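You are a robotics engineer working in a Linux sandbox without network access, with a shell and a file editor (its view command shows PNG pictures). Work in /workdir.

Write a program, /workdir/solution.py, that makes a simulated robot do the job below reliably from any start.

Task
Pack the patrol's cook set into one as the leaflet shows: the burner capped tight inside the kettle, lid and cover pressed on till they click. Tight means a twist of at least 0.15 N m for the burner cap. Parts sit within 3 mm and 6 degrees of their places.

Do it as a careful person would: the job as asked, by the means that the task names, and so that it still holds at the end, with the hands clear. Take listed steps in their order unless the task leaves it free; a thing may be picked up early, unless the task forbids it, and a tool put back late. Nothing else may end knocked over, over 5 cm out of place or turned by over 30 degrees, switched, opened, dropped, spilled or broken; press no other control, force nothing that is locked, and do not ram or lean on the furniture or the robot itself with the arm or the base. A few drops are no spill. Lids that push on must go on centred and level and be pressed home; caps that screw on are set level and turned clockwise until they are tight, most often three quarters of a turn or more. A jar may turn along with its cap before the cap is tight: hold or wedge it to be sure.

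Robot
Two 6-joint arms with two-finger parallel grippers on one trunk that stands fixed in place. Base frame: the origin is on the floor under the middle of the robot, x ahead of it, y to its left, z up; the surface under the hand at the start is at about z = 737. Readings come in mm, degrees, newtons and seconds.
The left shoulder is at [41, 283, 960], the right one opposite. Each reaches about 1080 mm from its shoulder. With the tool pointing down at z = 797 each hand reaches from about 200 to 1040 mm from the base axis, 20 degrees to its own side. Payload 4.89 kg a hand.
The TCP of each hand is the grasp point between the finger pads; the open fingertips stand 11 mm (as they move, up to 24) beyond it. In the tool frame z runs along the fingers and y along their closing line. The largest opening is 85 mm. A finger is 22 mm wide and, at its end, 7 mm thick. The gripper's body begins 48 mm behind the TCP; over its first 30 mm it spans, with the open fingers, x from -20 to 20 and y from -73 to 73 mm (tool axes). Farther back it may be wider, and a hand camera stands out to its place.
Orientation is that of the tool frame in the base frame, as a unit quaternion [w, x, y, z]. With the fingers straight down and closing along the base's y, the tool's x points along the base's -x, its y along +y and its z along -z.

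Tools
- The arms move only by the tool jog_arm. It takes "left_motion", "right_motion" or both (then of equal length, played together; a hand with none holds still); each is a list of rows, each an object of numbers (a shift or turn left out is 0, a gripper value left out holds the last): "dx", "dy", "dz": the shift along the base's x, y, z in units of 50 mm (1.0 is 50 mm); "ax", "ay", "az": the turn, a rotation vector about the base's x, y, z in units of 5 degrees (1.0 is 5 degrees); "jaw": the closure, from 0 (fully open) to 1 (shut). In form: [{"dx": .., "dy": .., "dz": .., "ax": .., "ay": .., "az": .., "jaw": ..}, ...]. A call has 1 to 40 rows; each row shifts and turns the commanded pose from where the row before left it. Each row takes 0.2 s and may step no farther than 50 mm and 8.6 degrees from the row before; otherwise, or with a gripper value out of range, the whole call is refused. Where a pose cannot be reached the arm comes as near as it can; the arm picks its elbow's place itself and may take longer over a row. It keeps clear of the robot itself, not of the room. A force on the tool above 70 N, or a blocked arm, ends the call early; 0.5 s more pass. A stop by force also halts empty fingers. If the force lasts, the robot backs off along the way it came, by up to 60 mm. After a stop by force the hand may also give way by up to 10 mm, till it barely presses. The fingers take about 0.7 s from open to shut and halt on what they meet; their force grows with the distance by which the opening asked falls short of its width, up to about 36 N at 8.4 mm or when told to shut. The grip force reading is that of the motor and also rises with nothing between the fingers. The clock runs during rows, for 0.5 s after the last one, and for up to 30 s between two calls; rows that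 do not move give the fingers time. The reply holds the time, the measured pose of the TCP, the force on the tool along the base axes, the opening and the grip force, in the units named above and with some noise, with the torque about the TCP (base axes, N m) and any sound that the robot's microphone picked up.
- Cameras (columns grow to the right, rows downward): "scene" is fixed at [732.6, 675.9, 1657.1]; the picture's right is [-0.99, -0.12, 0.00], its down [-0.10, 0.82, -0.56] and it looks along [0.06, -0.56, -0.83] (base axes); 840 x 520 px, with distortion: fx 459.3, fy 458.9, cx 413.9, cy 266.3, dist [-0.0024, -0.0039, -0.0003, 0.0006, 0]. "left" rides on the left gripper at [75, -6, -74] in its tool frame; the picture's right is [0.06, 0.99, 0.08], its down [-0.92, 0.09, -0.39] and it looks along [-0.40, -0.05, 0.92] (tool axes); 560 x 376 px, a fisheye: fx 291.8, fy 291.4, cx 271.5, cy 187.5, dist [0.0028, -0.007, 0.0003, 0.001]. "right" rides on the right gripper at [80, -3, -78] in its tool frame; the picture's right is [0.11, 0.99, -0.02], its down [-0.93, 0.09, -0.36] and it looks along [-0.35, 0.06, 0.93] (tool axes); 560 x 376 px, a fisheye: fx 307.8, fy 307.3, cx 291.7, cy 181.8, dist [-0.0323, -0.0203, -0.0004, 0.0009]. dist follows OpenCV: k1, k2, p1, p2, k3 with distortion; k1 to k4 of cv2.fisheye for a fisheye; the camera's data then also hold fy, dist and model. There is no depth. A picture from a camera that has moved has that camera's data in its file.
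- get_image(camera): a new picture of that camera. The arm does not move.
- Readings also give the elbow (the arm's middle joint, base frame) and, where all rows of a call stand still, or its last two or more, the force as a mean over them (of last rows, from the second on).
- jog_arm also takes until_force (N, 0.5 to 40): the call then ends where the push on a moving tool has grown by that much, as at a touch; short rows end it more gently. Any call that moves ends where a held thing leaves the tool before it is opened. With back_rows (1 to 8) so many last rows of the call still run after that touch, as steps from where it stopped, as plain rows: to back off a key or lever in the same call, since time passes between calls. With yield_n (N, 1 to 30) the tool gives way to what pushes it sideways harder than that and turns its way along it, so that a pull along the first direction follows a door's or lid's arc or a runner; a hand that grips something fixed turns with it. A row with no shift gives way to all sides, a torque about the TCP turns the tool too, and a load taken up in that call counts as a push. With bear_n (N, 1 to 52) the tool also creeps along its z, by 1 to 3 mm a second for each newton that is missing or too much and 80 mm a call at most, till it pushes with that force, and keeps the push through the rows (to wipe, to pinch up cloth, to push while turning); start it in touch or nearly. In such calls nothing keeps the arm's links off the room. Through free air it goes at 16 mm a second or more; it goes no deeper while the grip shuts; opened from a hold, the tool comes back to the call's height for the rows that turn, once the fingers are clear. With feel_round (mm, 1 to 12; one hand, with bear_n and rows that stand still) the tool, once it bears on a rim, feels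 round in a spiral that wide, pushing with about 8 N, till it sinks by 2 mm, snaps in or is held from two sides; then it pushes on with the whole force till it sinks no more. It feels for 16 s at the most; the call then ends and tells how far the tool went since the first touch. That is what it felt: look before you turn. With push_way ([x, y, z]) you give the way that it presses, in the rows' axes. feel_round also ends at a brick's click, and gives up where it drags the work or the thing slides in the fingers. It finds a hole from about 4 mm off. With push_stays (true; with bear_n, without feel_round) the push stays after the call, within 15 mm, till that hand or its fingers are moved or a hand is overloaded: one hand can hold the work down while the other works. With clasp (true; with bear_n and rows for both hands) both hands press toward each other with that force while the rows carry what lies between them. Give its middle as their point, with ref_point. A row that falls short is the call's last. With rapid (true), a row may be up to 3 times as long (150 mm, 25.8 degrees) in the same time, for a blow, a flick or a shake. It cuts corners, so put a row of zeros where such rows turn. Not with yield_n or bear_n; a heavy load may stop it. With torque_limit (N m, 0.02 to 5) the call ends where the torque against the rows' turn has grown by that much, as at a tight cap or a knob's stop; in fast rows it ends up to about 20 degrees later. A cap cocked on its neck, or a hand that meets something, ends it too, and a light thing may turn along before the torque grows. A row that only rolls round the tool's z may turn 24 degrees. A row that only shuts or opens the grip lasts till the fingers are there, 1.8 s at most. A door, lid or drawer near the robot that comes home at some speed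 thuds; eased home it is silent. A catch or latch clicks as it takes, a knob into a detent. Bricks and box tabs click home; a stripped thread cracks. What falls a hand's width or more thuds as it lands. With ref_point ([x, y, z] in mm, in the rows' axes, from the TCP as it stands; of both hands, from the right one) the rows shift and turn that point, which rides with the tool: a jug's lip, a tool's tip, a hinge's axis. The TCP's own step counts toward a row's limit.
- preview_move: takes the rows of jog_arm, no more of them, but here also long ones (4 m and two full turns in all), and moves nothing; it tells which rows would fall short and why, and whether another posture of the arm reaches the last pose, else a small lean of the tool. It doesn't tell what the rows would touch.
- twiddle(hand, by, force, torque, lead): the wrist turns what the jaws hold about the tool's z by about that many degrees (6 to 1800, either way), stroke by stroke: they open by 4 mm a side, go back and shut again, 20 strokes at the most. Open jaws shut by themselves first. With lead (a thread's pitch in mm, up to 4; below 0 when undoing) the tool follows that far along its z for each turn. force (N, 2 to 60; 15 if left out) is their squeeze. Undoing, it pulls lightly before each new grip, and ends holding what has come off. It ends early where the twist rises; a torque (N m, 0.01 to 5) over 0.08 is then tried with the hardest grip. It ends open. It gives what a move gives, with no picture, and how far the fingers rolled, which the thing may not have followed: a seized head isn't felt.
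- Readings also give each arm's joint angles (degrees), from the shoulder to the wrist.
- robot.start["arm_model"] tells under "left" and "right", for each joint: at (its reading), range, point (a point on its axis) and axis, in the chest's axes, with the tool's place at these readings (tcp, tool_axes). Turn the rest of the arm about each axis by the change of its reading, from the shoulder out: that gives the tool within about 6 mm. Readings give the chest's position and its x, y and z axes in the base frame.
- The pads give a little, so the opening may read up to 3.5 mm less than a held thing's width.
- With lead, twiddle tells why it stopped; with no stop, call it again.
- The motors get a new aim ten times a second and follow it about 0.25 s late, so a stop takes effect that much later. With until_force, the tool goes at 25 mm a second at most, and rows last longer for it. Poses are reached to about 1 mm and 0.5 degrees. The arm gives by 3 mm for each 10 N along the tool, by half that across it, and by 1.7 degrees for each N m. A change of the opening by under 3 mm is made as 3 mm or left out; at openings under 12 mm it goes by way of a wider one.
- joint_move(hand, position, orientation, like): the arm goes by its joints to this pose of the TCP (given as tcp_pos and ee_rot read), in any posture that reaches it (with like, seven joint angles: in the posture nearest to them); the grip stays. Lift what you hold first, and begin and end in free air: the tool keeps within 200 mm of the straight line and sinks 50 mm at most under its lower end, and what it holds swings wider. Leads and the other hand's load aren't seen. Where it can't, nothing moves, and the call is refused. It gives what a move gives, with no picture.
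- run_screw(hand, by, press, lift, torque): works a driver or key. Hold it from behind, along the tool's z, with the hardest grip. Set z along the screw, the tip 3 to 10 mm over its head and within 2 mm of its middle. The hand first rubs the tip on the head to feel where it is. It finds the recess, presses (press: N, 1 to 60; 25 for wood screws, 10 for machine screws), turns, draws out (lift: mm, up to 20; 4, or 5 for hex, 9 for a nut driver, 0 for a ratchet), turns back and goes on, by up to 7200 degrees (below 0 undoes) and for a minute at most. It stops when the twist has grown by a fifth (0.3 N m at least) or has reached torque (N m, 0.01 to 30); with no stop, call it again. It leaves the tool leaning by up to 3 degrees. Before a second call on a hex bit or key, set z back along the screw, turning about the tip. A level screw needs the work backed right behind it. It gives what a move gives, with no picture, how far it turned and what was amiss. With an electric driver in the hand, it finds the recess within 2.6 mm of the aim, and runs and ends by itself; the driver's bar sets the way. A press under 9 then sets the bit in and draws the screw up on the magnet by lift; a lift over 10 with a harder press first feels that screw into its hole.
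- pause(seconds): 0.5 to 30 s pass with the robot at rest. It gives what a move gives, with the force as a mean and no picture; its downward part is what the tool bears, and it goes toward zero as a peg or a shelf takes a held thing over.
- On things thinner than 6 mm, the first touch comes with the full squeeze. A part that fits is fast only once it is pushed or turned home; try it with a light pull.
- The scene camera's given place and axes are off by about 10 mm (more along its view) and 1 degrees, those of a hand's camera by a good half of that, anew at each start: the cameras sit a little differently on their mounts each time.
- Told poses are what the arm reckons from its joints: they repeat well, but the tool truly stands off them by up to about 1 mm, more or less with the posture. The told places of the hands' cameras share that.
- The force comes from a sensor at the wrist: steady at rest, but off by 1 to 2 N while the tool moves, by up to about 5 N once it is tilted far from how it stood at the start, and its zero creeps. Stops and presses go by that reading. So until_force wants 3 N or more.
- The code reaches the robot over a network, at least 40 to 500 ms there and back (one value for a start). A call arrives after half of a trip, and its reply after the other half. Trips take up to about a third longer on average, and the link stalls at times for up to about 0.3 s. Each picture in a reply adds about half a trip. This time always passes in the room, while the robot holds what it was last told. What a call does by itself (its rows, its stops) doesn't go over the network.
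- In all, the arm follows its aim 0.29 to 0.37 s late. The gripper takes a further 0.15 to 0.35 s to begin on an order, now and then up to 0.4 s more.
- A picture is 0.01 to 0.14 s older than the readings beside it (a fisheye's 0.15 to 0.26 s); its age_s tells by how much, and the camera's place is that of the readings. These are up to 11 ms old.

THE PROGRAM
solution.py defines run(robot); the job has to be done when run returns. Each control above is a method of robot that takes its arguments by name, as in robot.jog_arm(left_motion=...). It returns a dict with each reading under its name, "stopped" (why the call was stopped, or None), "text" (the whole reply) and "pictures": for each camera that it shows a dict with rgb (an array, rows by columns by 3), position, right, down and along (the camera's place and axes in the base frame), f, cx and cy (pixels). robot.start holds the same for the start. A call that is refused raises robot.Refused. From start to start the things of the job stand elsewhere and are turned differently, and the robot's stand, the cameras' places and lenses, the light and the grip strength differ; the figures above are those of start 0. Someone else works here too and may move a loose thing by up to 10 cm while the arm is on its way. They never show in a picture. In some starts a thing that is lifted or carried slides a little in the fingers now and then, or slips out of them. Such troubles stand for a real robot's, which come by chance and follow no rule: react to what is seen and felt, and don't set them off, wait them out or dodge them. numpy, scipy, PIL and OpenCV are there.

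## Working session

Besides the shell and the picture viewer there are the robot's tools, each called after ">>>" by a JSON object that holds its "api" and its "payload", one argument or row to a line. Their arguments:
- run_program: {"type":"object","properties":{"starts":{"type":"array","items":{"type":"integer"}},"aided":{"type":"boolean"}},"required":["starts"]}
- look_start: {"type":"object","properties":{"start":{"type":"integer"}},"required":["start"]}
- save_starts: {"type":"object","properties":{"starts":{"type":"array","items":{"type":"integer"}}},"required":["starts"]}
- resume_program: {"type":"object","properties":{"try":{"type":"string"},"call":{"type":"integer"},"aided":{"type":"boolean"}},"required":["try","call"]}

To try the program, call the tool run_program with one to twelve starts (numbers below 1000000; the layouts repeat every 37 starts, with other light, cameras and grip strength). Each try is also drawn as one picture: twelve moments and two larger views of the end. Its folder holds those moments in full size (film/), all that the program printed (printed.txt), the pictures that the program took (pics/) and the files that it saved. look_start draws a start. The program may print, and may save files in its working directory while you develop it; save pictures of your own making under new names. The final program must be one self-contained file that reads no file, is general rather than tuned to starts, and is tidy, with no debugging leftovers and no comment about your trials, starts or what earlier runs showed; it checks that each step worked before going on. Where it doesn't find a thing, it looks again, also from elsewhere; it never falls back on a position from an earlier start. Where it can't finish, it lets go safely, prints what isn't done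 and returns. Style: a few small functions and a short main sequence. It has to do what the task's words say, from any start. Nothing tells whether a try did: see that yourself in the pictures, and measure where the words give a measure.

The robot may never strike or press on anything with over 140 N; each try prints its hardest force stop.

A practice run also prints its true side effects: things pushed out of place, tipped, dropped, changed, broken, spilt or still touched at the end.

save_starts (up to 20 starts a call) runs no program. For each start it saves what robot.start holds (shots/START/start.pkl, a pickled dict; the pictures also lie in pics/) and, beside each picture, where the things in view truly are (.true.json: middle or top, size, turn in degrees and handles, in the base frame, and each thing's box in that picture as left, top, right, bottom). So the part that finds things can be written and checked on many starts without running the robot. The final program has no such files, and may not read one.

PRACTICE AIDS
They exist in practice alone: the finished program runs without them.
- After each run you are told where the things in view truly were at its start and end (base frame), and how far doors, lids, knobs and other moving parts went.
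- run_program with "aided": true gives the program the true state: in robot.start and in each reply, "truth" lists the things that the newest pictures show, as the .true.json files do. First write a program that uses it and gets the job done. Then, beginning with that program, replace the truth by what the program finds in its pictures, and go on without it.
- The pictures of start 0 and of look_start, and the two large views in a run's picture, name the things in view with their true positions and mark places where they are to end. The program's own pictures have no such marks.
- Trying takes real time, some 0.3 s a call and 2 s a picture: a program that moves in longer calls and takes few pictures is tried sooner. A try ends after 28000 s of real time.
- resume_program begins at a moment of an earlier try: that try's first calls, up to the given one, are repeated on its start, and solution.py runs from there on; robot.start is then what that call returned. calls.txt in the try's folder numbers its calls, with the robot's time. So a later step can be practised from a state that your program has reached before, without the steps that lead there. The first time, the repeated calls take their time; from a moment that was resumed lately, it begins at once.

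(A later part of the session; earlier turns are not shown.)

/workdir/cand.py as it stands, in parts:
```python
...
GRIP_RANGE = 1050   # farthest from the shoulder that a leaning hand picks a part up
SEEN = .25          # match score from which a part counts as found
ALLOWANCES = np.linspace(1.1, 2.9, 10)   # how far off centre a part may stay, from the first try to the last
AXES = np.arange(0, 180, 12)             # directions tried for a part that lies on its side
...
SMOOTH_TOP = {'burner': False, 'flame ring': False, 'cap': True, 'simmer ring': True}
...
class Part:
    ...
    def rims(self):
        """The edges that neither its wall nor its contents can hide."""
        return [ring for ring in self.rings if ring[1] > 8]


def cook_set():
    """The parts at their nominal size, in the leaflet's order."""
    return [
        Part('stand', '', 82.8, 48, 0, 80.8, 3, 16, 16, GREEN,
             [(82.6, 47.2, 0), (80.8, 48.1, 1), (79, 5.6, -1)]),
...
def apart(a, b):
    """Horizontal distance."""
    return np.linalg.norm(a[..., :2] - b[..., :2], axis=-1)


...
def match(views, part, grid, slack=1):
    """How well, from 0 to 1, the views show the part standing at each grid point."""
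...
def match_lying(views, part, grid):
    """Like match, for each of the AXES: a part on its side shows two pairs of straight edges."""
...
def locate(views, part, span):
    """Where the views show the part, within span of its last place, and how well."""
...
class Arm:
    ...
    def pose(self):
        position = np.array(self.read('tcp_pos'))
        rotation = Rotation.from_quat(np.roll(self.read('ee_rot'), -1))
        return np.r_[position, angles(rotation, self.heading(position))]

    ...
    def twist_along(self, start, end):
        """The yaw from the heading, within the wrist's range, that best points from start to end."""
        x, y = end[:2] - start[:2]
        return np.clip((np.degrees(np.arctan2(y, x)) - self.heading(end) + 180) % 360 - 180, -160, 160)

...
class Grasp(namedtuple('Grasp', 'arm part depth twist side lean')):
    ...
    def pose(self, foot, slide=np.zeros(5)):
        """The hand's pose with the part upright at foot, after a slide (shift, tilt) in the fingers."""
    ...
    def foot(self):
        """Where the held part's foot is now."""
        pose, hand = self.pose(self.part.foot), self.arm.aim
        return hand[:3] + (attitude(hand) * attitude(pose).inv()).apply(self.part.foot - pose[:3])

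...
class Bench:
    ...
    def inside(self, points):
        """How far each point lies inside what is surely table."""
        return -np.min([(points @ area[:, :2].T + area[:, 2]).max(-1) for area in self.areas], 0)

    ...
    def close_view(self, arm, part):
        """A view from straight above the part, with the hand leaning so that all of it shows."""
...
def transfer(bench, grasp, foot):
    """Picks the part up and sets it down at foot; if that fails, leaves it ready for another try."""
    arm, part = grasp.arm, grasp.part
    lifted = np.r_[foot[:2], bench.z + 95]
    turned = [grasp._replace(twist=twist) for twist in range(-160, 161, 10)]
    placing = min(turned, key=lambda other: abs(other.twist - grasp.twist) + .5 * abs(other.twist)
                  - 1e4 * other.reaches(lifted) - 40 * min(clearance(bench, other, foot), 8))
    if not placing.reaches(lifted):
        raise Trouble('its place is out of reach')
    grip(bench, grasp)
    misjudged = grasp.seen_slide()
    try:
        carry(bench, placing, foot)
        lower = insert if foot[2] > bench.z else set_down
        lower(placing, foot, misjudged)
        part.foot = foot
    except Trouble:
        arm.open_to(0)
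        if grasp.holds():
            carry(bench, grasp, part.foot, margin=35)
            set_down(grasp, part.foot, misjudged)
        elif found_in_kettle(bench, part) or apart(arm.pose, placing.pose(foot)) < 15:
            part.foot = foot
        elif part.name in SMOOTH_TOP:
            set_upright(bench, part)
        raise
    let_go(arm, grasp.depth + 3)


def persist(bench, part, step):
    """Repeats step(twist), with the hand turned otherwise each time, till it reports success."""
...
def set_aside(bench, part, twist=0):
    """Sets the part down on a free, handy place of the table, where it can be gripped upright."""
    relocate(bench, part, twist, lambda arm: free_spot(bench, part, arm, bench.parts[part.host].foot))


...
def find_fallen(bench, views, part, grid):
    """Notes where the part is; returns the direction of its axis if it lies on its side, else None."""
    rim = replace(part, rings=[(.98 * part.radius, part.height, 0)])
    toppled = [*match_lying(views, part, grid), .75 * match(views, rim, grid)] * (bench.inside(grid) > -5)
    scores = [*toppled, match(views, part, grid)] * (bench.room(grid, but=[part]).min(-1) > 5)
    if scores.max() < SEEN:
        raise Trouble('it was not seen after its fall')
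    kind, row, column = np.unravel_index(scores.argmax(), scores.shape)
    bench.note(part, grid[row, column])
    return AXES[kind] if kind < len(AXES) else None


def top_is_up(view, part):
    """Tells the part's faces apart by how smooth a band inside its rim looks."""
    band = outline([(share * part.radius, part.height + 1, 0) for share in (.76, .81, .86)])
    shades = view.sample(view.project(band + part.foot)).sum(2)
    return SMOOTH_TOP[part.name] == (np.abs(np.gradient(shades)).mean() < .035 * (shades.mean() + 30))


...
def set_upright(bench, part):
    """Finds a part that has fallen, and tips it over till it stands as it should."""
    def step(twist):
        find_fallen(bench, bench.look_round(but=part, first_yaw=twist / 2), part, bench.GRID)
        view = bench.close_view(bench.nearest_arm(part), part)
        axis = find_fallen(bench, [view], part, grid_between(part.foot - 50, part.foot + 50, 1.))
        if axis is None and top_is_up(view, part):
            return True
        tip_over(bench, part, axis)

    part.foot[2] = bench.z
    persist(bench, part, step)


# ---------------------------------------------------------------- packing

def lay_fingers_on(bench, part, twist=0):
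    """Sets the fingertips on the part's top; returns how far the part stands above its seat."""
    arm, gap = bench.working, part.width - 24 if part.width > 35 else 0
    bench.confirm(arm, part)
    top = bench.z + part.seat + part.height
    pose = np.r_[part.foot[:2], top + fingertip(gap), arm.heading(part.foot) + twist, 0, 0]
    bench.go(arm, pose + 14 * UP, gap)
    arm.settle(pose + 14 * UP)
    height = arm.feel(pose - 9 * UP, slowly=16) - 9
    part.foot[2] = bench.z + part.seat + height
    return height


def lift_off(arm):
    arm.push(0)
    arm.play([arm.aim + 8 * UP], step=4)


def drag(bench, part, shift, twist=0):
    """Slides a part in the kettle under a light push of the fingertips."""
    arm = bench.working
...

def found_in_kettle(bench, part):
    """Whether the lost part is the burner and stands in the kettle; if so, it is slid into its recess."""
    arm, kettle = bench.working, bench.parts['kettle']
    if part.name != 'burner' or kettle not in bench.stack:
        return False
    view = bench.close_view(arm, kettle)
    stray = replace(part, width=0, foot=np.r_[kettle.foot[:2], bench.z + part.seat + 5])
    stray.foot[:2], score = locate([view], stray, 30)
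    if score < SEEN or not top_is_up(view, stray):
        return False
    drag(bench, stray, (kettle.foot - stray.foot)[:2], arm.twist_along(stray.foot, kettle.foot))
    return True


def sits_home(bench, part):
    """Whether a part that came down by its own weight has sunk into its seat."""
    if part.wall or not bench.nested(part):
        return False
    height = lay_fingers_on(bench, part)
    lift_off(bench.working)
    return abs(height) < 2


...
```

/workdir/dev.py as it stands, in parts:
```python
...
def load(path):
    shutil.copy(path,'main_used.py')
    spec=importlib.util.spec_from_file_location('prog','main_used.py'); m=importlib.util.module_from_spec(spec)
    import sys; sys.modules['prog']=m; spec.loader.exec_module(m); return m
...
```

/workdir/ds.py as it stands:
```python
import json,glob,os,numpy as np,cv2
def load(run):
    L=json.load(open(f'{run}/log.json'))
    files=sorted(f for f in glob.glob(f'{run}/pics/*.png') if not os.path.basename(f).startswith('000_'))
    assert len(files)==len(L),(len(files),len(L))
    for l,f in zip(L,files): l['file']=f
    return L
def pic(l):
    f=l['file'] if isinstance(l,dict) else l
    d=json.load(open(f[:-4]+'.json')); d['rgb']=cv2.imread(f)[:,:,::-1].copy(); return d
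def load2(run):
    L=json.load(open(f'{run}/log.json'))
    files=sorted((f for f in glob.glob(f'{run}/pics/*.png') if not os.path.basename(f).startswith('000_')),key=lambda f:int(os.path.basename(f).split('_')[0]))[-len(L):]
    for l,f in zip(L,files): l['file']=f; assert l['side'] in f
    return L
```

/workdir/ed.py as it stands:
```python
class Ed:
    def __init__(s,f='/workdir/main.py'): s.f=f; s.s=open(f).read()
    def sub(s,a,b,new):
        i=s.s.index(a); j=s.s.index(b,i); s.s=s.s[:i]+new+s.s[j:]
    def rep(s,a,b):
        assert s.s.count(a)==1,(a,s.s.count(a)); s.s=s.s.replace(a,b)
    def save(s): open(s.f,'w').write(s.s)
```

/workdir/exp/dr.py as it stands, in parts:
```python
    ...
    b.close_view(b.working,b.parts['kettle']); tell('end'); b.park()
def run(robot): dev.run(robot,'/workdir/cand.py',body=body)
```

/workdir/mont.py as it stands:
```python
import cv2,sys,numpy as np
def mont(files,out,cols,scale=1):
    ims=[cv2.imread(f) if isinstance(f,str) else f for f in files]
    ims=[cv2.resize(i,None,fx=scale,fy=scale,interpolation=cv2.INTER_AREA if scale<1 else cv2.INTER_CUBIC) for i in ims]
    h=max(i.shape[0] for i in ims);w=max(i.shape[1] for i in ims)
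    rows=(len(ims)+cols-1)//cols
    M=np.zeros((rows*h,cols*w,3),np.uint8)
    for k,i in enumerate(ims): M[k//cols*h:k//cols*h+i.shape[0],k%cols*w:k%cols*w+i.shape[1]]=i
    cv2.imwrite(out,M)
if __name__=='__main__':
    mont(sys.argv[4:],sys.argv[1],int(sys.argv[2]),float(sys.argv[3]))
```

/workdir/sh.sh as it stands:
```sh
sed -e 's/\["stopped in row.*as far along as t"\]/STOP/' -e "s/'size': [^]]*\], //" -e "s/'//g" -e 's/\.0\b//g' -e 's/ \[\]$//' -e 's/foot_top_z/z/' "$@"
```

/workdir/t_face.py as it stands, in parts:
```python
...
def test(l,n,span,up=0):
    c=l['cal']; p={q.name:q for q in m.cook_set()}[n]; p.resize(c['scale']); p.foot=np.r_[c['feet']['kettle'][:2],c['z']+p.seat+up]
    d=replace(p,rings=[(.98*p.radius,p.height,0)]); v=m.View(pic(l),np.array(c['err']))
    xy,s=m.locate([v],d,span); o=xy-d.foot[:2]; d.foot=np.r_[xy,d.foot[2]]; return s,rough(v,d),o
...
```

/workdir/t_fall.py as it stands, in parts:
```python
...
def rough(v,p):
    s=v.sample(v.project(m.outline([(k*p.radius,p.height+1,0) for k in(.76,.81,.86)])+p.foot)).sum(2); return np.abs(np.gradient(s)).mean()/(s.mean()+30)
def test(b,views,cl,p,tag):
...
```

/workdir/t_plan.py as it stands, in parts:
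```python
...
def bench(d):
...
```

```bash
cd /workdir && python - <<'E'
from ed import Ed
e=Ed('/workdir/cand.py')
e.rep('''        return [ring for ring in self.rings if ring[1] > 8]
''','''        return [ring for ring in self.rings if ring[1] > 8]

    @property
    def disc(self):
        """A copy of a small part as the plain disc that it is, whichever face is up."""
        return replace(self, width=2 * self.radius, depth=5, rings=[(.96 * self.radius, self.height, 0)])
''')
e.rep('''    rim = replace(part, rings=[(.98 * part.radius, part.height, 0)])
    toppled = [*match_lying(views, part, grid), .75 * match(views, rim, grid)] * (bench.inside(grid) > -5)
''','''    toppled = [*match_lying(views, part, grid), .75 * match(views, part.disc, grid)] * (bench.inside(grid) > -5)
''')
e.rep('''    return SMOOTH_TOP[part.name] == (np.abs(np.gradient(shades)).mean() < .035 * (shades.mean() + 30))
''','''    roughness = np.median(np.abs(np.gradient(shades)).mean((0, 1))) / (shades.mean() + 30)
    return SMOOTH_TOP[part.name] == (roughness < .035)
''')
e.rep('''        elif found_in_kettle(bench, part) or apart(arm.pose, placing.pose(foot)) < 15:
            part.foot = foot
        elif part.name in SMOOTH_TOP:
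            set_upright(bench, part)
''','''        elif part.name in SMOOTH_TOP:
            retrieve(bench, bench.parts[part.name])
        elif apart(arm.pose, placing.pose(foot)) < 15:
            part.foot = foot
''')
e.sub('def found_in_kettle','def sits_home','')
e.rep('''    part.foot[2] = bench.z
    persist(bench, part, step)

''','''    part.foot[2] = bench.z
    persist(bench, part, step)


def retrieve(bench, part):
    """Looks for a part that has slipped. Unless it fell upright into the kettle, it is righted on the table."""
    def step(twist):
        view = bench.close_view(bench.working, kettle)
        part.foot = np.r_[kettle.foot[:2], bench.z + part.seat + 1]
        part.foot[:2], score = locate([view], part.disc, 34)
        inward = bench.working.twist_along(part.foot, kettle.foot)
        if score > CLEARLY_SEEN and apart(part.foot, kettle.foot) > 4:
            return drag(bench, replace(part.disc, width=0), (kettle.foot - part.foot)[:2], inward)
        if score < (SEEN + CLEARLY_SEEN) / 2 or not top_is_up(view, part):
            if score > CLEARLY_SEEN:
                set_aside(bench, part.disc, inward + twist)
            set_upright(bench, part)
        return True

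    kettle = bench.parts['kettle']
    if kettle in bench.stack:
        persist(bench, part, step)
    else:
        set_upright(bench, part)

''')
e.rep('''SEEN = .25          # match score from which a part counts as found
''','''SEEN = .25          # match score from which a part counts as found ...
CLEARLY_SEEN = .6   # ... and from which a single circle does
''')
e.save()
E
sed -i 's/rings=\[(.98\*p.radius/rings=[(.96*p.radius/' t_fall.py t_face.py; sed -i 's/return np.abs(np.gradient(s)).mean()\/(s.mean()+30)/return np.median(np.abs(np.gradient(s)).mean((0,1)))\/(s.mean()+30)/' t_fall.py
python t_face.py | head -21; ls -d runs/030_* | tr '\n' ' '; time python t_fall.py 039_start144 040_start126 041_start149 042_start120 2>&1 | cut -c1-130
```

```text
('burner', 'absent') 48 [-0.101 -0.047  0.039  0.039] 0.246 [0.36  0.389 0.407 0.517]
('burner', 'present') 48 [0.728 0.737 0.741 0.746] 0.763 [0.785 0.785 0.787 0.791]
('burner', 'rough') 48 [0.081 0.081 0.082 0.084] 0.122 [0.176 0.177 0.19  0.194]
('flame ring', 'absent') 48 [0.146 0.159 0.161 0.163] 0.188 [0.218 0.22  0.224 0.225]
('flame ring', 'present') 47 [0.755 0.769 0.771 0.772] 0.789 [0.801 0.802 0.803 0.804]
('flame ring', 'rough') 47 [0.063 0.064 0.064 0.065] 0.094 [0.114 0.117 0.117 0.117]
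('cap', 'absent') 47 [0.391 0.401 0.402 0.423] 0.471 [0.535 0.538 0.552 0.608]
('cap', 'present') 48 [0.555 0.583 0.588 0.605] 0.663 [0.707 0.712 0.743 0.75 ]
('cap', 'rough') 48 [0.007 0.008 0.008 0.009] 0.012 [0.018 0.018 0.019 0.02 ]
('simmer ring', 'absent') 48 [-0.23  -0.158 -0.134 -0.108] 0.081 [0.268 0.271 0.346 0.407]
('simmer ring', 'present') 48 [0.761 0.769 0.771 0.771] 0.792 [0.802 0.803 0.804 0.805]
('simmer ring', 'rough') 48 [0.009 0.01  0.011 0.014] 0.018 [0.021 0.021 0.023 0.024]
073 burner 0.664 0.082 [ 7.673 29.133]
074 burner 0.746 0.139 [2.821 3.95 ]
076 burner 0.754 0.02 [-3.359  0.894]
077 flame ring 0.304 0.049 [34.092 -7.472]
078 flame ring 0.242 0.046 [-21.604 -26.662]
079 flame ring 0.8 0.01 [-0.795  0.602]
081 cap 0.512 0.158 [-6.146 -2.002]
082 cap 0.473 0.095 [ 4.277 -5.806]
085 simmer ring 0.292 0.146 [  2.004 -24.824]
runs/030_start120 runs/030_start126 runs/030_start133 runs/030_start141 runs/030_start144 runs/030_start149 039_start144
  up   burner      [0.25 0.46] d 2 else [0.22 0.14] [ 452 -662]    | UP 11.8 | UP 12.4 
  up   flame ring  [0.36 0.61] d 1 else [0.21 0.03] [715 630]      | UP 9.3 | UP 8.7 
  up   cap         [0.21 0.58] d 1 else [0.22 0.01] [ 452 -665]    | UP 1.1 | UP 1.1 
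  up   simmer ring [0.2  0.59] d 0 else [0.24 0.21] [720 602]      | UP 1.6 | UP 1.5 
  side burner      [0.4  0.34] d 3 else [0.27 0.17] [ 567 -485]    | 144 2.8 | 144 2.3 
  side flame ring  [0.44 0.25] d 4 else [0.21 0.05] [717 627]      | 120 3.2 | 120 2.4 
  side cap         [0.44 0.46] d 2 else [0.25 0.01] [ 565 -482]    | 36 2.3 | 36 2.3 
  side simmer ring [0.25 0.61] d 1 else [0.24 0.22] [ 462 -647]    | DOWN 13.5 | DOWN 13.3 
  down burner      [0.27 0.59] d 1 else [0.25 0.26] [ 567 -607]    | DOWN 1.6 | DOWN 1.8 
  down flame ring  [0.34 0.57] d 2 else [0.22 0.15] [ 615 -440]    | DOWN 0.8 | DOWN 0.7 
  down cap         [0.27 0.56] d18 else [0.24 0.01] [ 452 -665]    | DOWN 15.1 | DOWN 12.6 
  down simmer ring [0.25 0.61] d 1 else [0.25 0.34] [752 517]      | DOWN 13.3 | DOWN 14.0 
040_start126
  up   burner      [0.28 0.55] d 2 else [0.21 0.  ] [487 695]      | UP 8.0 | UP 7.8 
  up   flame ring  [0.38 0.63] d 2 else [0.22 0.14] [677 340]      | UP 8.3 | UP 8.7 
  up   cap         [0.18 0.56] d 1 else [0.21 0.16] [487 687]      | UP 0.7 | UP 0.7 
  up   simmer ring [0.19 0.58] d 0 else [0.26 0.  ] [480 697]      | UP 1.0 | UP 1.0 
  side burner      [0.37 0.4 ] d 2 else [ 0.27 -0.  ] [545 172]    | 60 3.6 | 60 3.5 
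  side flame ring  [0.46 0.31] d 3 else [0.3  0.24] [535 197]      | 156 2.2 | 156 2.2 
  side cap         [0.46 0.24] d 2 else [0.26 0.22] [545 172]      | 168 2.4 | 168 2.1 
  side simmer ring [0.24 0.26] d 7 else [0.25 0.09] [490 695]      | 156 1.5 | 156 1.5 
  down burner      [ 0.03 -0.31] d29 else [0.32 0.02] [ 642 -495]  | none | none 
  down flame ring  [0.35 0.66] d 5 else [0.38 0.31] [ 655 -507]    | DOWN 0.6 | DOWN 0.3 
  down cap         [ 0.32 -0.01] d 4 else [0.27 0.61] [ 647 -502]  | 168 3.7 | 0 2.5 
  down simmer ring [ 0.04 -0.36] d45 else [0.25 0.09] [480 697]    | none | none 
041_start149
  up   burner      [0.19 0.38] d 2 else [0.29 0.12] [ 377 -682]    | UP 8.3 | UP 8.8 
  up   flame ring  [0.34 0.64] d 0 else [0.31 0.32] [ 380 -680]    | UP 8.5 | UP 8.2 
  up   cap         [0.21 0.56] d 1 else [0.29 0.24] [ 487 -165]    | UP 0.9 | UP 1.0 
  up   simmer ring [0.25 0.64] d 1 else [0.3  0.14] [ 407 -592]    | UP 1.3 | UP 1.3 
  side burner      [0.32 0.28] d 6 else [0.29 0.12] [ 422 -487]    | 24 2.9 | 24 2.7 
  side flame ring  [0.45 0.37] d 3 else [0.27 0.31] [ 382 -680]    | 0 3.0 | 0 3.3 
  side cap         [0.55 0.44] d 4 else [0.3  0.25] [ 487 -165]    | 120 2.6 | 120 2.9 
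  side simmer ring [0.36 0.3 ] d 5 else [0.31 0.14] [ 407 -592]    | 12 2.1 | 12 1.7 
  down burner      [0.26 0.57] d 2 else [0.28 0.13] [ 377 -682]    | DOWN 1.2 | DOWN 1.1 
  down flame ring  [0.33 0.67] d 0 else [0.29 0.32] [ 380 -680]    | DOWN 0.5 | DOWN 0.3 
  down cap         [0.3  0.57] d 2 else [0.29 0.25] [ 487 -165]    | DOWN 19.4 | DOWN 18.1 
  down simmer ring [0.27 0.59] d 2 else [0.3  0.14] [ 407 -592]    | DOWN 13.0 | DOWN 11.7 
042_start120
  up   burner      [0.25 0.51] d 6 else [0.17 0.1 ] [765 500]      | UP 7.3 | UP 9.0 
  up   flame ring  [0.34 0.63] d 3 else [0.23 0.13] [990 330]      | UP 9.4 | UP 9.5 
  up   cap         [0.19 0.49] d 1 else [0.17 0.11] [765 505]      | UP 0.7 | UP 0.7 
  up   simmer ring [0.28 0.66] d 2 else [0.24 0.13] [767 502]      | UP 1.1 | UP 1.2 
  side burner      [0.33 0.21] d 3 else [0.17 0.13] [765 500]      | 168 3.9 | 168 3.6 
  side flame ring  [0.4  0.32] d 4 else [0.23 0.13] [990 327]      | 132 2.7 | 132 3.1 
  side cap         [0.32 0.25] d 4 else [0.17 0.12] [765 505]      | 12 1.8 | 12 1.9 
  side simmer ring [0.22 0.6 ] d 1 else [0.24 0.17] [765 502]      | DOWN 14.3 | DOWN 14.2 
  down burner      [0.32 0.65] d 7 else [0.17 0.13] [ 690 -557]    | DOWN 1.0 | DOWN 0.9 
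  down flame ring  [0.32 0.64] d 3 else [0.23 0.11] [990 330]      | DOWN 1.0 | DOWN 0.7 
  down cap         [0.21 0.5 ] d 2 else [0.17 0.11] [792 462]      | DOWN 9.7 | DOWN 10.7 
  down simmer ring [0.23 0.58] d 1 else [0.22 0.17] [767 500]      | DOWN 15.0 | DOWN 14.5 
real	1m54.471s
user	1m47.957s
sys	0m10.213s
```

```bash
cd /workdir && cp exp/dr.py solution.py && python - <<'E'
import json
Q=[dict(run='068_start224',call=196,part='burner',d=d,on=on,aside=a) for d,on,a in [(40,2,[0,0]),(40,2,[0,8])]]
Q+=[dict(run='068_start220',call=276,part='flame ring',d=19,on=2)]
json.dump(Q,open('/workdir/exp/queue.json','w'))
E
```

```text
(no output)
```

>>> {"api": "resume_program", "payload": {
  "try": "068_start224",
  "call": 196,
  "aided": true
}}

```text
start 224: the program ran to its end; ended at 835 s after 179 calls; force stops 0; side effects: none; picture: runs/086_start224/film.png
truly, at the start (base frame, mm): cooker stand middle [780.0, -187.0, 759.0], turned -113.0 degrees; large billy middle [749.0, -401.0, 761.0], turned -92.0 degrees; medium billy middle [573.0, -368.0, 763.0], turned 66.0 degrees; small billy middle [612.0, 16.0, 765.0], turned -91.0 degrees; camp kettle middle [661.0, -565.0, 765.0], turned -12.0 degrees; spirit burner middle [648.0, -255.0, 748.0], turned 151.0 degrees; flame ring middle [1002.0, 139.0, 744.0], turned -132.0 degrees; simmer ring middle [559.0, -230.0, 743.0], turned 158.0 degrees; burner cap middle [610.0, 175.0, 746.0], turned -37.0 degrees; camp kettle lid middle [733.0, 226.0, 747.0], turned -100.0 degrees; cooker cover middle [782.0, 39.0, 772.0], turned -88.0 degrees
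truly, at the end (base frame, mm): cooker stand middle [697.0, -140.0, 759.0], turned -107.0 degrees; large billy middle [697.0, -140.0, 765.0], turned -70.0 degrees; medium billy middle [697.0, -139.0, 771.0], turned 88.0 degrees; small billy middle [699.0, -139.0, 776.0], turned -97.0 degrees; camp kettle middle [702.0, -139.0, 780.0], turned 28.0 degrees; spirit burner middle [705.0, -138.0, 767.0], turned -139.0 degrees; flame ring middle [1002.0, 139.0, 744.0], turned -132.0 degrees; simmer ring middle [559.0, -230.0, 743.0], turned 158.0 degrees; burner cap middle [610.0, 175.0, 746.0], turned -37.0 degrees; camp kettle lid middle [733.0, 226.0, 747.0], turned -100.0 degrees; cooker cover middle [782.0, 39.0, 772.0], turned -88.0 degrees
{'run': '068_start224', 'call': 196, 'part': 'burner', 'd': 40, 'on': 2, 'aside': [0, 0]}
opened at 36.0
fell seen [18. 26.] tilt 172 z [17. 49.] kettle [697.0, -139.0, 780.0] 0 #13
765s #141 burner: staged; trying again
end seen [3. 1.] tilt 0 z [18. 42.] kettle [702.0, -139.0, 780.0] 0 #176
END calls 177 pictures 51 time 835 cpu 34
```

>>> {"api": "resume_program", "payload": {
  "try": "068_start224",
  "call": 196,
  "aided": true
}}

```text
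start 224: the program ran to its end; ended at 776 s after 151 calls; force stops 0; side effects: none; picture: runs/087_start224/film.png
truly, at the start (base frame, mm): cooker stand middle [780.0, -187.0, 759.0], turned -113.0 degrees; large billy middle [749.0, -401.0, 761.0], turned -92.0 degrees; medium billy middle [573.0, -368.0, 763.0], turned 66.0 degrees; small billy middle [612.0, 16.0, 765.0], turned -91.0 degrees; camp kettle middle [661.0, -565.0, 765.0], turned -12.0 degrees; spirit burner middle [648.0, -255.0, 748.0], turned 151.0 degrees; flame ring middle [1002.0, 139.0, 744.0], turned -132.0 degrees; simmer ring middle [559.0, -230.0, 743.0], turned 158.0 degrees; burner cap middle [610.0, 175.0, 746.0], turned -37.0 degrees; camp kettle lid middle [733.0, 226.0, 747.0], turned -100.0 degrees; cooker cover middle [782.0, 39.0, 772.0], turned -88.0 degrees
truly, at the end (base frame, mm): cooker stand middle [697.0, -140.0, 759.0], turned -107.0 degrees; large billy middle [697.0, -140.0, 765.0], turned -70.0 degrees; medium billy middle [697.0, -139.0, 771.0], turned 88.0 degrees; small billy middle [697.0, -140.0, 776.0], turned -98.0 degrees; camp kettle middle [697.0, -142.0, 780.0], turned 27.0 degrees; spirit burner middle [697.0, -143.0, 767.0], turned -117.0 degrees; flame ring middle [1002.0, 139.0, 744.0], turned -132.0 degrees; simmer ring middle [559.0, -230.0, 743.0], turned 158.0 degrees; burner cap middle [610.0, 175.0, 746.0], turned -37.0 degrees; camp kettle lid middle [733.0, 226.0, 747.0], turned -100.0 degrees; cooker cover middle [782.0, 39.0, 772.0], turned -88.0 degrees
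{'run': '068_start224', 'call': 196, 'part': 'burner', 'd': 40, 'on': 2, 'aside': [0, 8]}
opened at 31.0
fell seen [13. 28.] tilt 171 z [16. 49.] kettle [697.0, -138.0, 780.0] 0 #13
717s #116 burner: staged; trying again
end seen [ 0. -1.] tilt 0 z [18. 42.] kettle [697.0, -142.0, 780.0] 0 #148
END calls 149 pictures 48 time 776 cpu 32
```

>>> {"api": "resume_program", "payload": {
  "try": "068_start220",
  "call": 276,
  "aided": true
}}

```text
start 220: the program ran to its end; ended at 918 s after 139 calls; force stops 0; side effects: none; picture: runs/088_start220/film.png
truly, at the start (base frame, mm): cooker stand middle [867.0, 30.0, 759.0], turned -91.0 degrees; large billy middle [770.0, -137.0, 761.0], turned -76.0 degrees; medium billy middle [946.0, -127.0, 762.0], turned -45.0 degrees; small billy middle [891.0, -361.0, 764.0], turned -79.0 degrees; camp kettle middle [881.0, 274.0, 764.0], turned 58.0 degrees; spirit burner middle [763.0, 494.0, 747.0], turned 137.0 degrees; flame ring middle [706.0, 36.0, 744.0], turned -118.0 degrees; simmer ring middle [723.0, -29.0, 742.0], turned 51.0 degrees; burner cap middle [624.0, 374.0, 745.0], turned 141.0 degrees; camp kettle lid middle [890.0, 419.0, 746.0], turned -132.0 degrees; cooker cover middle [698.0, 244.0, 772.0], turned -75.0 degrees
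truly, at the end (base frame, mm): cooker stand middle [697.0, 160.0, 759.0], turned -85.0 degrees; large billy middle [697.0, 160.0, 764.0], turned -54.0 degrees; medium billy middle [697.0, 160.0, 770.0], turned -21.0 degrees; small billy middle [697.0, 160.0, 776.0], turned -40.0 degrees; camp kettle middle [698.0, 160.0, 779.0], turned 48.0 degrees; spirit burner middle [698.0, 159.0, 766.0], turned 109.0 degrees; flame ring middle [697.0, 160.0, 778.0], turned 165.0 degrees; simmer ring middle [723.0, -29.0, 742.0], turned 51.0 degrees; burner cap middle [624.0, 374.0, 745.0], turned 141.0 degrees; camp kettle lid middle [890.0, 419.0, 746.0], turned -132.0 degrees; cooker cover middle [750.0, 369.0, 772.0], turned -64.0 degrees
{'run': '068_start220', 'call': 276, 'part': 'flame ring', 'd': 19, 'on': 2}
opened at 18.0
fell seen [ 1. -2.] tilt 180 z [34. 51.] kettle [698.0, 160.0, 779.0] 0 #19
862s #107 flame ring: staged; trying again
end seen [-1.  0.] tilt 0 z [34. 51.] kettle [698.0, 160.0, 779.0] 0 #136
END calls 137 pictures 46 time 918 cpu 27
```

```bash
cd /workdir && for r in 086 087; do awk '/> retrieve/{f=1} /> set_upright/{f=0} f' runs/${r}_start224/trace.txt | grep "#[0-9]* [0-9.]*s\|> drag\|< locate\|< lay\|<!\|> grip\|> carry\|PRINT" | sed 's/^ *//; s/stopped in row.*//' | cut -c1-170 | head -42; echo; done
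```

```text
#15 477.1s R 11 [74.1, 36.0, 7.9, -5.3, 8.4, -38.7] [85.0]  -> [764.5, -119.9, 872.8] F [-0.7, 0.9, 0.0] Tz 0.01 gap 85.3  
< locate [[714.62, -115.19],0.70] ERR [-0.4, -2.2] tilt 172 z [754.0, 786.0]
> drag(<burner [714.6, -115.2, 756.8]>, [-17.45, -24.45], -138.25)
#17 479.2s R 6 [30.5, 30.0, -23.4, 2.5, -9.8, 1.5] [85.0]  -> [794.6, -90.1, 849.9] F [-0.7, 0.4, 0.4] Tz 0.01 gap 85.3  
< locate [[715.28, -113.94],0.61] ERR [0.3, -0.9] tilt 172 z [754.0, 786.0]
#19 485.5s R 22 [-79.5, -24.0, -32.0, -0.0, 0.0, -138.2] [0.0]  -> [715.9, -113.2, 818.1] F [0.0, 0.7, 0.3] Tz 0.0 gap 0.0  
#20 486.8s R 3 [-0.3, -0.4, -0.2, 0.1, 0.0, 0.1]   -> [716.1, -114.4, 818.1] F [-0.2, 0.6, -0.2] Tz 0.0 gap 0.0  
#21 488.1s R 3 [-0.4, 0.2, -0.2, 0.1, 0.0, 0.1]   -> [714.7, -113.8, 818.1] F [0.0, 0.7, 0.1] Tz 0.0 gap 0.0  
#22 489.5s R 3 [0.3, -0.1, -0.2, 0.1, 0.0, 0.1]   -> [715.8, -114.0, 818.1] F [-0.2, 0.6, -0.1] Tz 0.0 gap 0.0  
#23 490.8s R 3 [-0.3, 0.0, -0.2, 0.1, 0.0, 0.1]   -> [714.8, -113.7, 817.0] F [-0.1, 0.9, 0.1] Tz 0.0 gap 0.0  
#24 492.1s R 3 [0.2, -0.1, 0.4, -0.2, -0.0, -0.1]   -> [715.9, -114.1, 818.2] F [0.0, 0.6, 0.1] Tz -0.01 gap 0.0  
#25 494.5s R 17 [-0.3, 0.1, -23.2, -0.2, -0.0, -0.1]  {'until_force': 3.5} -> [715.0, -114.2, 808.2] F [-0.6, 1.2, 1.4] Tz 0.01 gap 0.0 STOP 
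< lay_fingers_on 4.45 
#26 495.8s R 3 [-0.1, -0.0, -0.8, 0.0, 0.0, 0.0]   -> [715.0, -114.2, 808.2] F [-0.5, 1.2, 3.1] Tz 0.01 gap 0.0  
#27 497.1s R 3 [-0.0, -0.0, -0.2, 0.0, 0.0, 0.0]   -> [715.0, -114.2, 808.2] F [-0.2, 0.7, 2.9] Tz 0.02 gap 0.0  
#28 504.5s R 33 [-17.5, -24.4, 0.0, 0.0, 0.0, 0.0]   -> [696.3, -139.2, 807.3] F [-0.4, 0.9, 0.3] Tz -0.01 gap 0.0  
#29 505.8s R 3 [0.0, 0.0, 0.1, 0.0, 0.0, 0.0]   -> [696.4, -139.1, 807.5] F [-0.2, 0.8, 0.0] Tz 0.0 gap 0.0  
#30 507.1s R 3 [0.0, 0.0, 0.0, 0.0, 0.0, 0.0]   -> [696.4, -139.2, 807.4] F [-0.2, 1.0, 0.3] Tz 0.01 gap 0.0  
#31 508.8s R 5 [0.0, 0.0, 8.0, 0.0, 0.0, 0.0]   -> [696.6, -139.1, 815.4] F [0.1, 0.6, 0.0] Tz -0.02 gap 0.0  
#32 514.2s R 23 [67.7, 19.4, 57.6, 6.3, 4.4, 136.7] [85.0]  -> [764.6, -119.7, 873.8] F [-1.2, 0.4, 0.1] Tz 0.0 gap 84.7  
< locate [[699.37, -134.58],0.78] ERR [-0.6, -2.6] tilt 173 z [753.0, 785.0]
> drag(<burner [699.4, -134.6, 756.8]>, [-2.2, -5.05], -126.22)
#34 516.2s R 6 [15.8, 8.7, -23.9, 2.3, -9.6, 0.5] [85.0]  -> [780.3, -111.3, 849.6] F [-0.5, 0.2, 0.6] Tz 0.01 gap 84.7  
< locate [[699.15, -134.23],0.78] ERR [-0.9, -2.2] tilt 173 z [753.0, 785.0]
#36 521.9s R 20 [-81.1, -23.1, -31.8, -0.1, 0.0, -126.2] [0.0]  -> [699.2, -133.5, 817.4] F [-0.2, 1.1, 0.7] Tz 0.01 gap 0.0  
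#37 523.2s R 3 [-0.0, -0.4, 0.2, 0.0, -0.1, -0.0]   -> [699.2, -133.5, 817.6] F [-0.1, 0.9, 0.6] Tz 0.02 gap 0.0  
#38 524.6s R 3 [-0.0, -0.4, 0.1, 0.0, -0.0, -0.0]   -> [699.1, -133.5, 817.5] F [-0.1, 1.1, 0.6] Tz 0.02 gap 0.0  
#39 525.9s R 3 [0.0, -0.4, 0.1, 0.0, -0.0, -0.0]   -> [699.3, -134.5, 817.4] F [0.1, 1.1, 0.3] Tz 0.0 gap 0.0  
#40 528.2s R 16 [-0.1, 0.1, -22.8, 0.0, -0.0, -0.0]  {'until_force': 3.5} -> [699.5, -134.5, 807.7] F [-0.3, 0.3, 0.9] Tz 0.01 gap 0.0 STOP 
< lay_fingers_on 3.95 
#41 529.5s R 3 [-0.1, -0.0, -0.8, 0.0, 0.0, 0.0]   -> [699.5, -134.4, 807.6] F [-0.3, 0.5, 2.8] Tz 0.01 gap 0.0  
#42 530.8s R 3 [-0.0, -0.0, -0.1, 0.0, 0.0, 0.0]   -> [699.5, -134.4, 807.6] F [-0.4, 0.2, 3.2] Tz 0.01 gap 0.0  
#43 533.1s R 8 [-2.2, -5.1, 0.0, 0.0, 0.0, 0.0]   -> [697.0, -139.4, 806.6] F [-0.6, 0.8, -0.1] Tz -0.01 gap 0.0  
#44 534.5s R 3 [-0.0, -0.0, -0.0, 0.0, 0.0, 0.0]   -> [697.0, -139.4, 806.6] F [-0.5, 0.8, 0.1] Tz 0.0 gap 0.0  
#45 535.8s R 3 [0.0, 0.0, 0.1, 0.0, 0.0, 0.0]   -> [697.0, -139.4, 806.6] F [-0.6, 0.9, 0.1] Tz -0.02 gap 0.0  
#46 537.5s R 5 [0.0, 0.0, 8.0, 0.0, 0.0, 0.0]   -> [696.5, -139.6, 814.5] F [-0.1, 0.5, -0.1] Tz -0.03 gap 0.0  
#47 542.4s R 21 [67.5, 19.8, 58.5, 6.0, 5.2, 125.8] [85.0]  -> [764.2, -119.0, 872.7] F [-0.8, 0.9, 0.0] Tz 0.02 gap 84.7  
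< locate [[697.36, -137.46],0.76] ERR [-0.6, -0.5] tilt 180 z [755.0, 779.0]
#49 545.6s R 11 [-124.2, 48.1, 209.0, 1.2, -9.8, -12.7] [85.0]  -> [640.7, -70.7, 1082.2] F [-0.5, 0.1, 0.3] Tz 0.0 gap 84.7  
< locate [[609.99, 172.71],0.33] ERR [-0.0, -2.3] tilt 0 z [736.0, 755.0]
< locate [[559.7, -230.09],0.75] ERR [0.7, -0.1] tilt 0 z [736.0, 749.0]
< locate [[732.73, 225.46],0.70] ERR [-0.3, -0.5] tilt 0 z [736.0, 758.0]

#15 477.0s R 11 [73.9, 29.8, 8.1, -5.3, 8.5, -39.2] [85.0]  -> [765.2, -119.3, 873.4] F [-0.6, 0.9, 0.1] Tz 0.01 gap 85.3  
< locate [[709.38, -111.29],0.67] ERR [-0.6, -1.3] tilt 171 z [753.0, 786.0]
> drag(<burner [709.4, -111.3, 756.8]>, [-11.71, -28.03], -125.42)
#17 479.1s R 6 [24.5, 34.0, -23.7, 2.6, -9.8, 2.0] [85.0]  -> [789.3, -85.0, 850.2] F [-0.3, 0.3, 0.1] Tz 0.02 gap 85.3  
< locate [[709.57, -110.12],0.59] ERR [-0.4, -0.1] tilt 171 z [753.0, 786.0]
#19 485.0s R 20 [-79.8, -25.0, -32.1, 0.0, 0.1, -125.4] [0.0]  -> [709.5, -110.9, 816.8] F [-0.2, 0.4, 0.2] Tz 0.0 gap 0.0  
#20 486.3s R 3 [0.0, 0.4, 0.5, 0.1, 0.1, -0.1]   -> [709.6, -110.8, 818.4] F [-0.3, 0.2, 0.2] Tz -0.02 gap 0.0  
#21 487.6s R 3 [-0.0, 0.3, -0.3, -0.1, -0.0, 0.2]   -> [709.3, -110.2, 817.1] F [-0.5, 0.1, 0.1] Tz 0.0 gap 0.0  
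#22 489.8s R 16 [0.1, 0.0, -22.7, -0.1, -0.0, -0.1]  {'until_force': 3.5} -> [709.6, -110.0, 808.2] F [0.0, 0.6, 0.4] Tz 0.0 gap 0.0 STOP 
< lay_fingers_on 4.45 
#23 491.2s R 3 [-0.1, -0.0, -0.8, 0.0, 0.0, 0.0]   -> [709.7, -110.0, 808.1] F [0.0, 0.6, 2.2] Tz -0.01 gap 0.0  
#24 492.5s R 3 [-0.0, -0.0, -0.1, 0.0, 0.0, 0.0]   -> [709.6, -110.0, 808.1] F [0.0, 0.4, 2.2] Tz 0.0 gap 0.0  
#25 499.8s R 33 [-11.7, -28.0, 0.0, 0.0, 0.0, 0.0]   -> [697.1, -138.0, 807.5] F [-0.3, 0.9, 0.6] Tz 0.01 gap 0.0  
#26 501.1s R 3 [0.0, 0.0, 0.2, 0.0, 0.0, 0.0]   -> [697.2, -138.0, 807.7] F [-0.2, 0.6, 0.7] Tz 0.02 gap 0.0  
#27 502.4s R 3 [0.1, 0.0, 0.4, 0.0, 0.0, 0.0]   -> [697.2, -138.0, 807.7] F [-0.3, 0.6, 0.5] Tz 0.01 gap 0.0  
#28 504.2s R 5 [0.0, 0.0, 8.0, 0.0, 0.0, 0.0]   -> [697.3, -137.7, 816.6] F [-0.3, 0.4, -0.1] Tz -0.02 gap 0.0  
#29 509.1s R 21 [67.4, 18.5, 56.8, 6.1, 5.5, 123.1] [85.0]  -> [764.9, -119.1, 872.4] F [-0.7, 0.9, 0.1] Tz 0.03 gap 84.7  
< locate [[699.7, -138.73],0.76] ERR [-0.3, 0.3] tilt 180 z [755.0, 779.0]
#31 512.3s R 11 [-124.8, -1.4, 209.2, 1.2, -9.8, -12.7] [85.0]  -> [640.4, -120.5, 1081.4] F [0.1, 0.4, -0.4] Tz -0.01 gap 84.7  
< locate [[559.49, -230.09],0.80] ERR [0.5, -0.1] tilt 0 z [736.0, 749.0]
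< locate [[782.68, 38.25],0.58] ERR [0.7, -0.7] tilt 0 z [736.0, 809.0]
#33 515.4s R 11 [140.5, 5.0, -232.2, 0.1, 0.1, 12.7] [85.0]  -> [781.3, -115.5, 849.4] F [-0.4, 0.9, 0.5] Tz 0.03 gap 84.7  
< locate [[699.37, -138.64],0.76] ERR [-0.6, 0.4] tilt 180 z [755.0, 779.0]
> grip(Grasp(right,<burner [699.4, -138.6, 756.8]>,5,-120,-1,0))
#35 520.5s R 19 [-81.6, -23.1, -40.5, 0.0, -0.0, -119.9] [51.5]  -> [700.5, -138.5, 808.2] F [0.4, 0.6, 0.5] Tz 0.02 gap 52.0  
#36 521.8s R 3 [-0.6, -0.1, 0.4, -0.0, 0.0, 0.0]   -> [700.3, -138.7, 809.4] F [0.0, 0.6, 0.4] Tz 0.01 gap 52.0  
#37 523.2s R 3 [-0.5, 0.0, -0.2, -0.0, 0.0, 0.0]   -> [699.4, -138.7, 809.5] F [0.1, 1.0, 0.1] Tz -0.01 gap 52.0  
#38 524.9s R 5 [-0.0, 0.0, -12.3, -0.0, 0.0, 0.0]  {'until_force': 3.5} -> [699.2, -138.7, 796.4] F [-0.2, 0.5, 0.5] Tz 0.02 gap 52.0  
#39 527.0s R 4 [0, 0, 0, 0, 0, 0] [0.0]  -> [699.2, -138.7, 796.8] F [-0.2, 0.9, 0.8] Tz 0.03 gap 46.2  
> carry(Grasp(right,<burner [699.4, -138.6, 756.8]>,5,-120,-1,0), [847.5, -102.5, 736.95], 15)
#41 531.4s R 17 [148.2, 36.2, -0.6, -0.0, 0.0, 0.2]   -> [847.6, -101.9, 795.4] F [-0.4, 0.6, 0.6] Tz 0.02 gap 46.2  
#43 534.7s R 20 [-0.0, -0.3, -30.6, -0.0, -0.2, 0.1]  {'until_force': 3.5} -> [847.1, -102.0, 778.1] F [-0.9, 0.4, 1.0] Tz 0.01 gap 46.2 STOP 
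#44 536.6s R 4 [0, 0, 0, 0, 0, 0] [50.7]  -> [847.1, -101.9, 778.1] F [-0.3, 0.6, 0.0] Tz 0.01 gap 50.7  
#45 538.3s R 5 [0.0, 0.0, 8.0, 0.0, 0.0, 0.0]   -> [847.1, -101.8, 785.8] F [-0.4, 0.9, -0.2] Tz -0.02 gap 50.7  
#46 540.0s R 4 [0, 0, 0, 0, 0, 0] [40.0]  -> [847.6, -102.9, 786.0] F [-0.3, 0.5, -0.3] Tz -0.01 gap 40.1  
```

```bash
cd /workdir && python - <<'E'
import json
for r in ('086','087'):
    last=None
    for l in json.load(open(f'runs/{r}_start224/log.json')):
        k=(l['truth']['kettle']['centre'][:2],l['truth']['burner']['centre'])
        if k!=last: print(r,l['call'],k,[c.split('(')[0] for c in l['ctx']][-4:])
        last=k
E
awk '/PRINT burner: staged/{f=1} f' runs/086_start224/trace.txt | grep "#[0-9]* [0-9.]*s\|< seen\|< goes" | sed 's/^ *//; s/stopped in row.*//' | cut -c1-170 | tail -24
```

```text
086 2 ([697.0, -139.0], [648.0, -255.0, 748.0]) ['pack', 'persist', 'check_way']
086 11 ([697.0, -139.0], [649.0, -256.0, 748.0]) ['pack', 'persist', 'transfer', 'seen_slide']
086 13 ([697.0, -139.0], [715.0, -113.0, 770.0]) ['pack', 'persist', 'transfer']
086 33 ([696.0, -142.0], [700.0, -132.0, 769.0]) ['transfer', 'retrieve', 'persist', 'close_view']
086 48 ([696.0, -142.0], [698.0, -137.0, 767.0]) ['transfer', 'retrieve', 'persist', 'close_view']
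086 64 ([695.0, -141.0], [698.0, -137.0, 767.0]) ['set_aside', 'relocate', 'transfer', 'seen_slide']
086 66 ([695.0, -141.0], [622.0, -4.0, 766.0]) ['transfer', 'set_down', 'setting_pose', 'seen_slide']
086 115 ([695.0, -141.0], [907.0, 363.0, 748.0]) ['persist', 'set_upright', 'persist', 'look_round']
086 163 ([695.0, -141.0], [695.0, -142.0, 786.0]) ['persist', 'transfer', 'insert', 'seen_slide']
086 174 ([702.0, -139.0], [705.0, -138.0, 767.0]) ['pack', 'persist', 'confirm', 'close_view']
087 2 ([697.0, -139.0], [648.0, -255.0, 748.0]) ['pack', 'persist', 'check_way']
087 11 ([697.0, -139.0], [649.0, -256.0, 748.0]) ['pack', 'persist', 'transfer', 'seen_slide']
087 13 ([697.0, -138.0], [710.0, -110.0, 770.0]) ['pack', 'persist', 'transfer']
087 30 ([697.0, -142.0], [700.0, -139.0, 767.0]) ['transfer', 'retrieve', 'persist', 'close_view']
087 40 ([697.0, -142.0], [699.0, -139.0, 767.0]) ['set_aside', 'relocate', 'transfer', 'seen_slide']
087 42 ([697.0, -142.0], [847.0, -102.0, 765.0]) ['transfer', 'set_down', 'setting_pose', 'seen_slide']
087 91 ([697.0, -142.0], [584.0, -503.0, 748.0]) ['persist', 'set_upright', 'persist', 'look_round']
087 133 ([697.0, -142.0], [583.0, -503.0, 748.0]) ['pack', 'persist', 'transfer', 'seen_slide']
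087 135 ([697.0, -142.0], [696.0, -143.0, 785.0]) ['persist', 'transfer', 'insert', 'seen_slide']
087 146 ([697.0, -142.0], [697.0, -143.0, 767.0]) ['pack', 'persist', 'confirm', 'close_view']
#151 789.6s L 19 [206.6, 528.6, -24.8, 10.4, -6.8, 17.5] [85.0]  -> [933.7, 425.4, 843.3] F [-0.4, -0.1, -0.4] Tz -0.01 gap 84.7  
#153 792.3s L 9 [-26.0, -61.9, -52.8, 4.8, -3.4, -20.0] [53.1]  -> [907.2, 363.2, 790.5] F [0.1, 0.4, 0.1] Tz 0.0 gap 52.7  
#154 793.6s L 3 [0.1, 0.2, -0.1, -0.1, 0.1, 0.0]   -> [907.2, 363.2, 790.6] F [0.2, 0.5, 0.3] Tz 0.0 gap 52.7  
#155 795.0s L 3 [0.1, 0.2, -0.2, -0.1, 0.1, 0.0]   -> [907.2, 363.2, 790.6] F [0.1, 0.3, 0.3] Tz 0.0 gap 52.7  
#156 796.3s L 3 [0.1, 0.2, -0.2, -0.1, 0.1, 0.0]   -> [907.4, 363.3, 789.8] F [0.6, -0.4, 0.4] Tz 0.0 gap 52.7  
#158 798.4s L 6 [0.0, 0.2, -13.6, 0.2, -0.1, 0.0]  {'until_force': 3.5} -> [907.3, 363.9, 776.4] F [0.3, 0.1, 0.1] Tz 0.01 gap 52.7  
#159 800.5s L 4 [0, 0, 0, 0, 0, 0] [0.0]  -> [907.4, 363.9, 776.5] F [0.1, -0.6, 0.7] Tz 0.01 gap 40.1  
< seen_slide [-0.21, 0.18, 2.6, 0.38, -1.76] true [907.0, 363.0, 748.0] tilt 0 z [736.0, 760.0]
#161 809.4s L 40 [-220.3, -487.3, 88.4, 0.0, -0.2, -37.1]   -> [686.6, -124.6, 865.1] F [-0.1, -0.2, -0.3] Tz 0.0 gap 40.1  
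#162 811.3s L 6 [9.1, -17.4, -50.5, 0.0, 0.0, -0.7]   -> [695.7, -141.6, 814.6] F [0.4, 0.7, -0.5] Tz -0.01 gap 40.1  
< seen_slide [0.07, 0.29, 0.48, 0.08, -0.84] true [695.0, -142.0, 786.0] tilt 0 z [774.0, 799.0]
< seen_slide [0.07, 0.31, 0.49, 0.05, -0.85] true [695.0, -142.0, 786.0] tilt 0 z [774.0, 799.0]
#165 813.0s L 3 [0.2, 0.3, 0.0, 0.1, 0.0, -0.1]   -> [695.7, -141.6, 814.5] F [0.4, 0.3, 0.2] Tz 0.0 gap 40.1  
#166 814.4s L 3 [0.2, 0.3, -0.0, 0.1, 0.0, 0.1]   -> [696.7, -141.3, 814.4] F [0.3, 0.4, -0.2] Tz 0.0 gap 40.1  
#167 815.7s L 3 [-0.3, 0.2, 0.0, 0.1, 0.0, 0.1]   -> [696.3, -140.5, 814.0] F [0.2, 0.3, 0.1] Tz -0.01 gap 40.1  
#168 817.0s L 3 [-0.1, -0.2, 0.2, -0.2, -0.0, 0.1]   -> [695.9, -141.4, 815.0] F [0.2, 0.7, -0.8] Tz -0.02 gap 40.1  
#169 818.3s L 3 [0.1, 0.2, -0.3, 0.1, 0.0, -0.1]   -> [695.9, -141.4, 814.9] F [0.1, 0.4, -0.6] Tz -0.02 gap 40.1  
#170 821.3s L 14 [0.1, 0.2, -24.4, 0.1, 0.0, -0.1]  {'until_force': 3.5} -> [696.4, -141.0, 795.2] F [0.4, 0.5, 1.0] Tz 0.0 gap 40.1 STOP 
< goes_in True 
#171 823.2s L 4 [0, 0, 0, 0, 0, 0] [44.6]  -> [696.4, -141.1, 795.3] F [0.2, 0.2, 0.5] Tz 0.0 gap 44.9  
#172 824.9s L 5 [0.0, 0.0, 9.8, 0.0, 0.0, 0.0]   -> [696.4, -140.9, 805.4] F [0.0, 0.4, -0.3] Tz 0.0 gap 44.9  
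#173 827.4s L 9 [55.5, 32.4, 35.9, -2.5, 6.9, 20.2] [85.0]  -> [751.7, -108.5, 841.6] F [-0.4, 0.9, -0.1] Tz 0.01 gap 84.7  
#175 829.9s L 8 [-26.0, 4.4, 25.9, -6.8, 8.8, 20.0] [85.0]  -> [725.4, -103.7, 867.6] F [0.4, -0.1, -1.1] Tz -0.04 gap 84.7  
#177 835.2s L 22 [-245.6, 743.9, 169.5, 7.3, -16.3, -47.6]   -> [480.5, 639.2, 1036.3] F [-0.1, 0.1, -0.5] Tz -0.02 gap 84.7  
```

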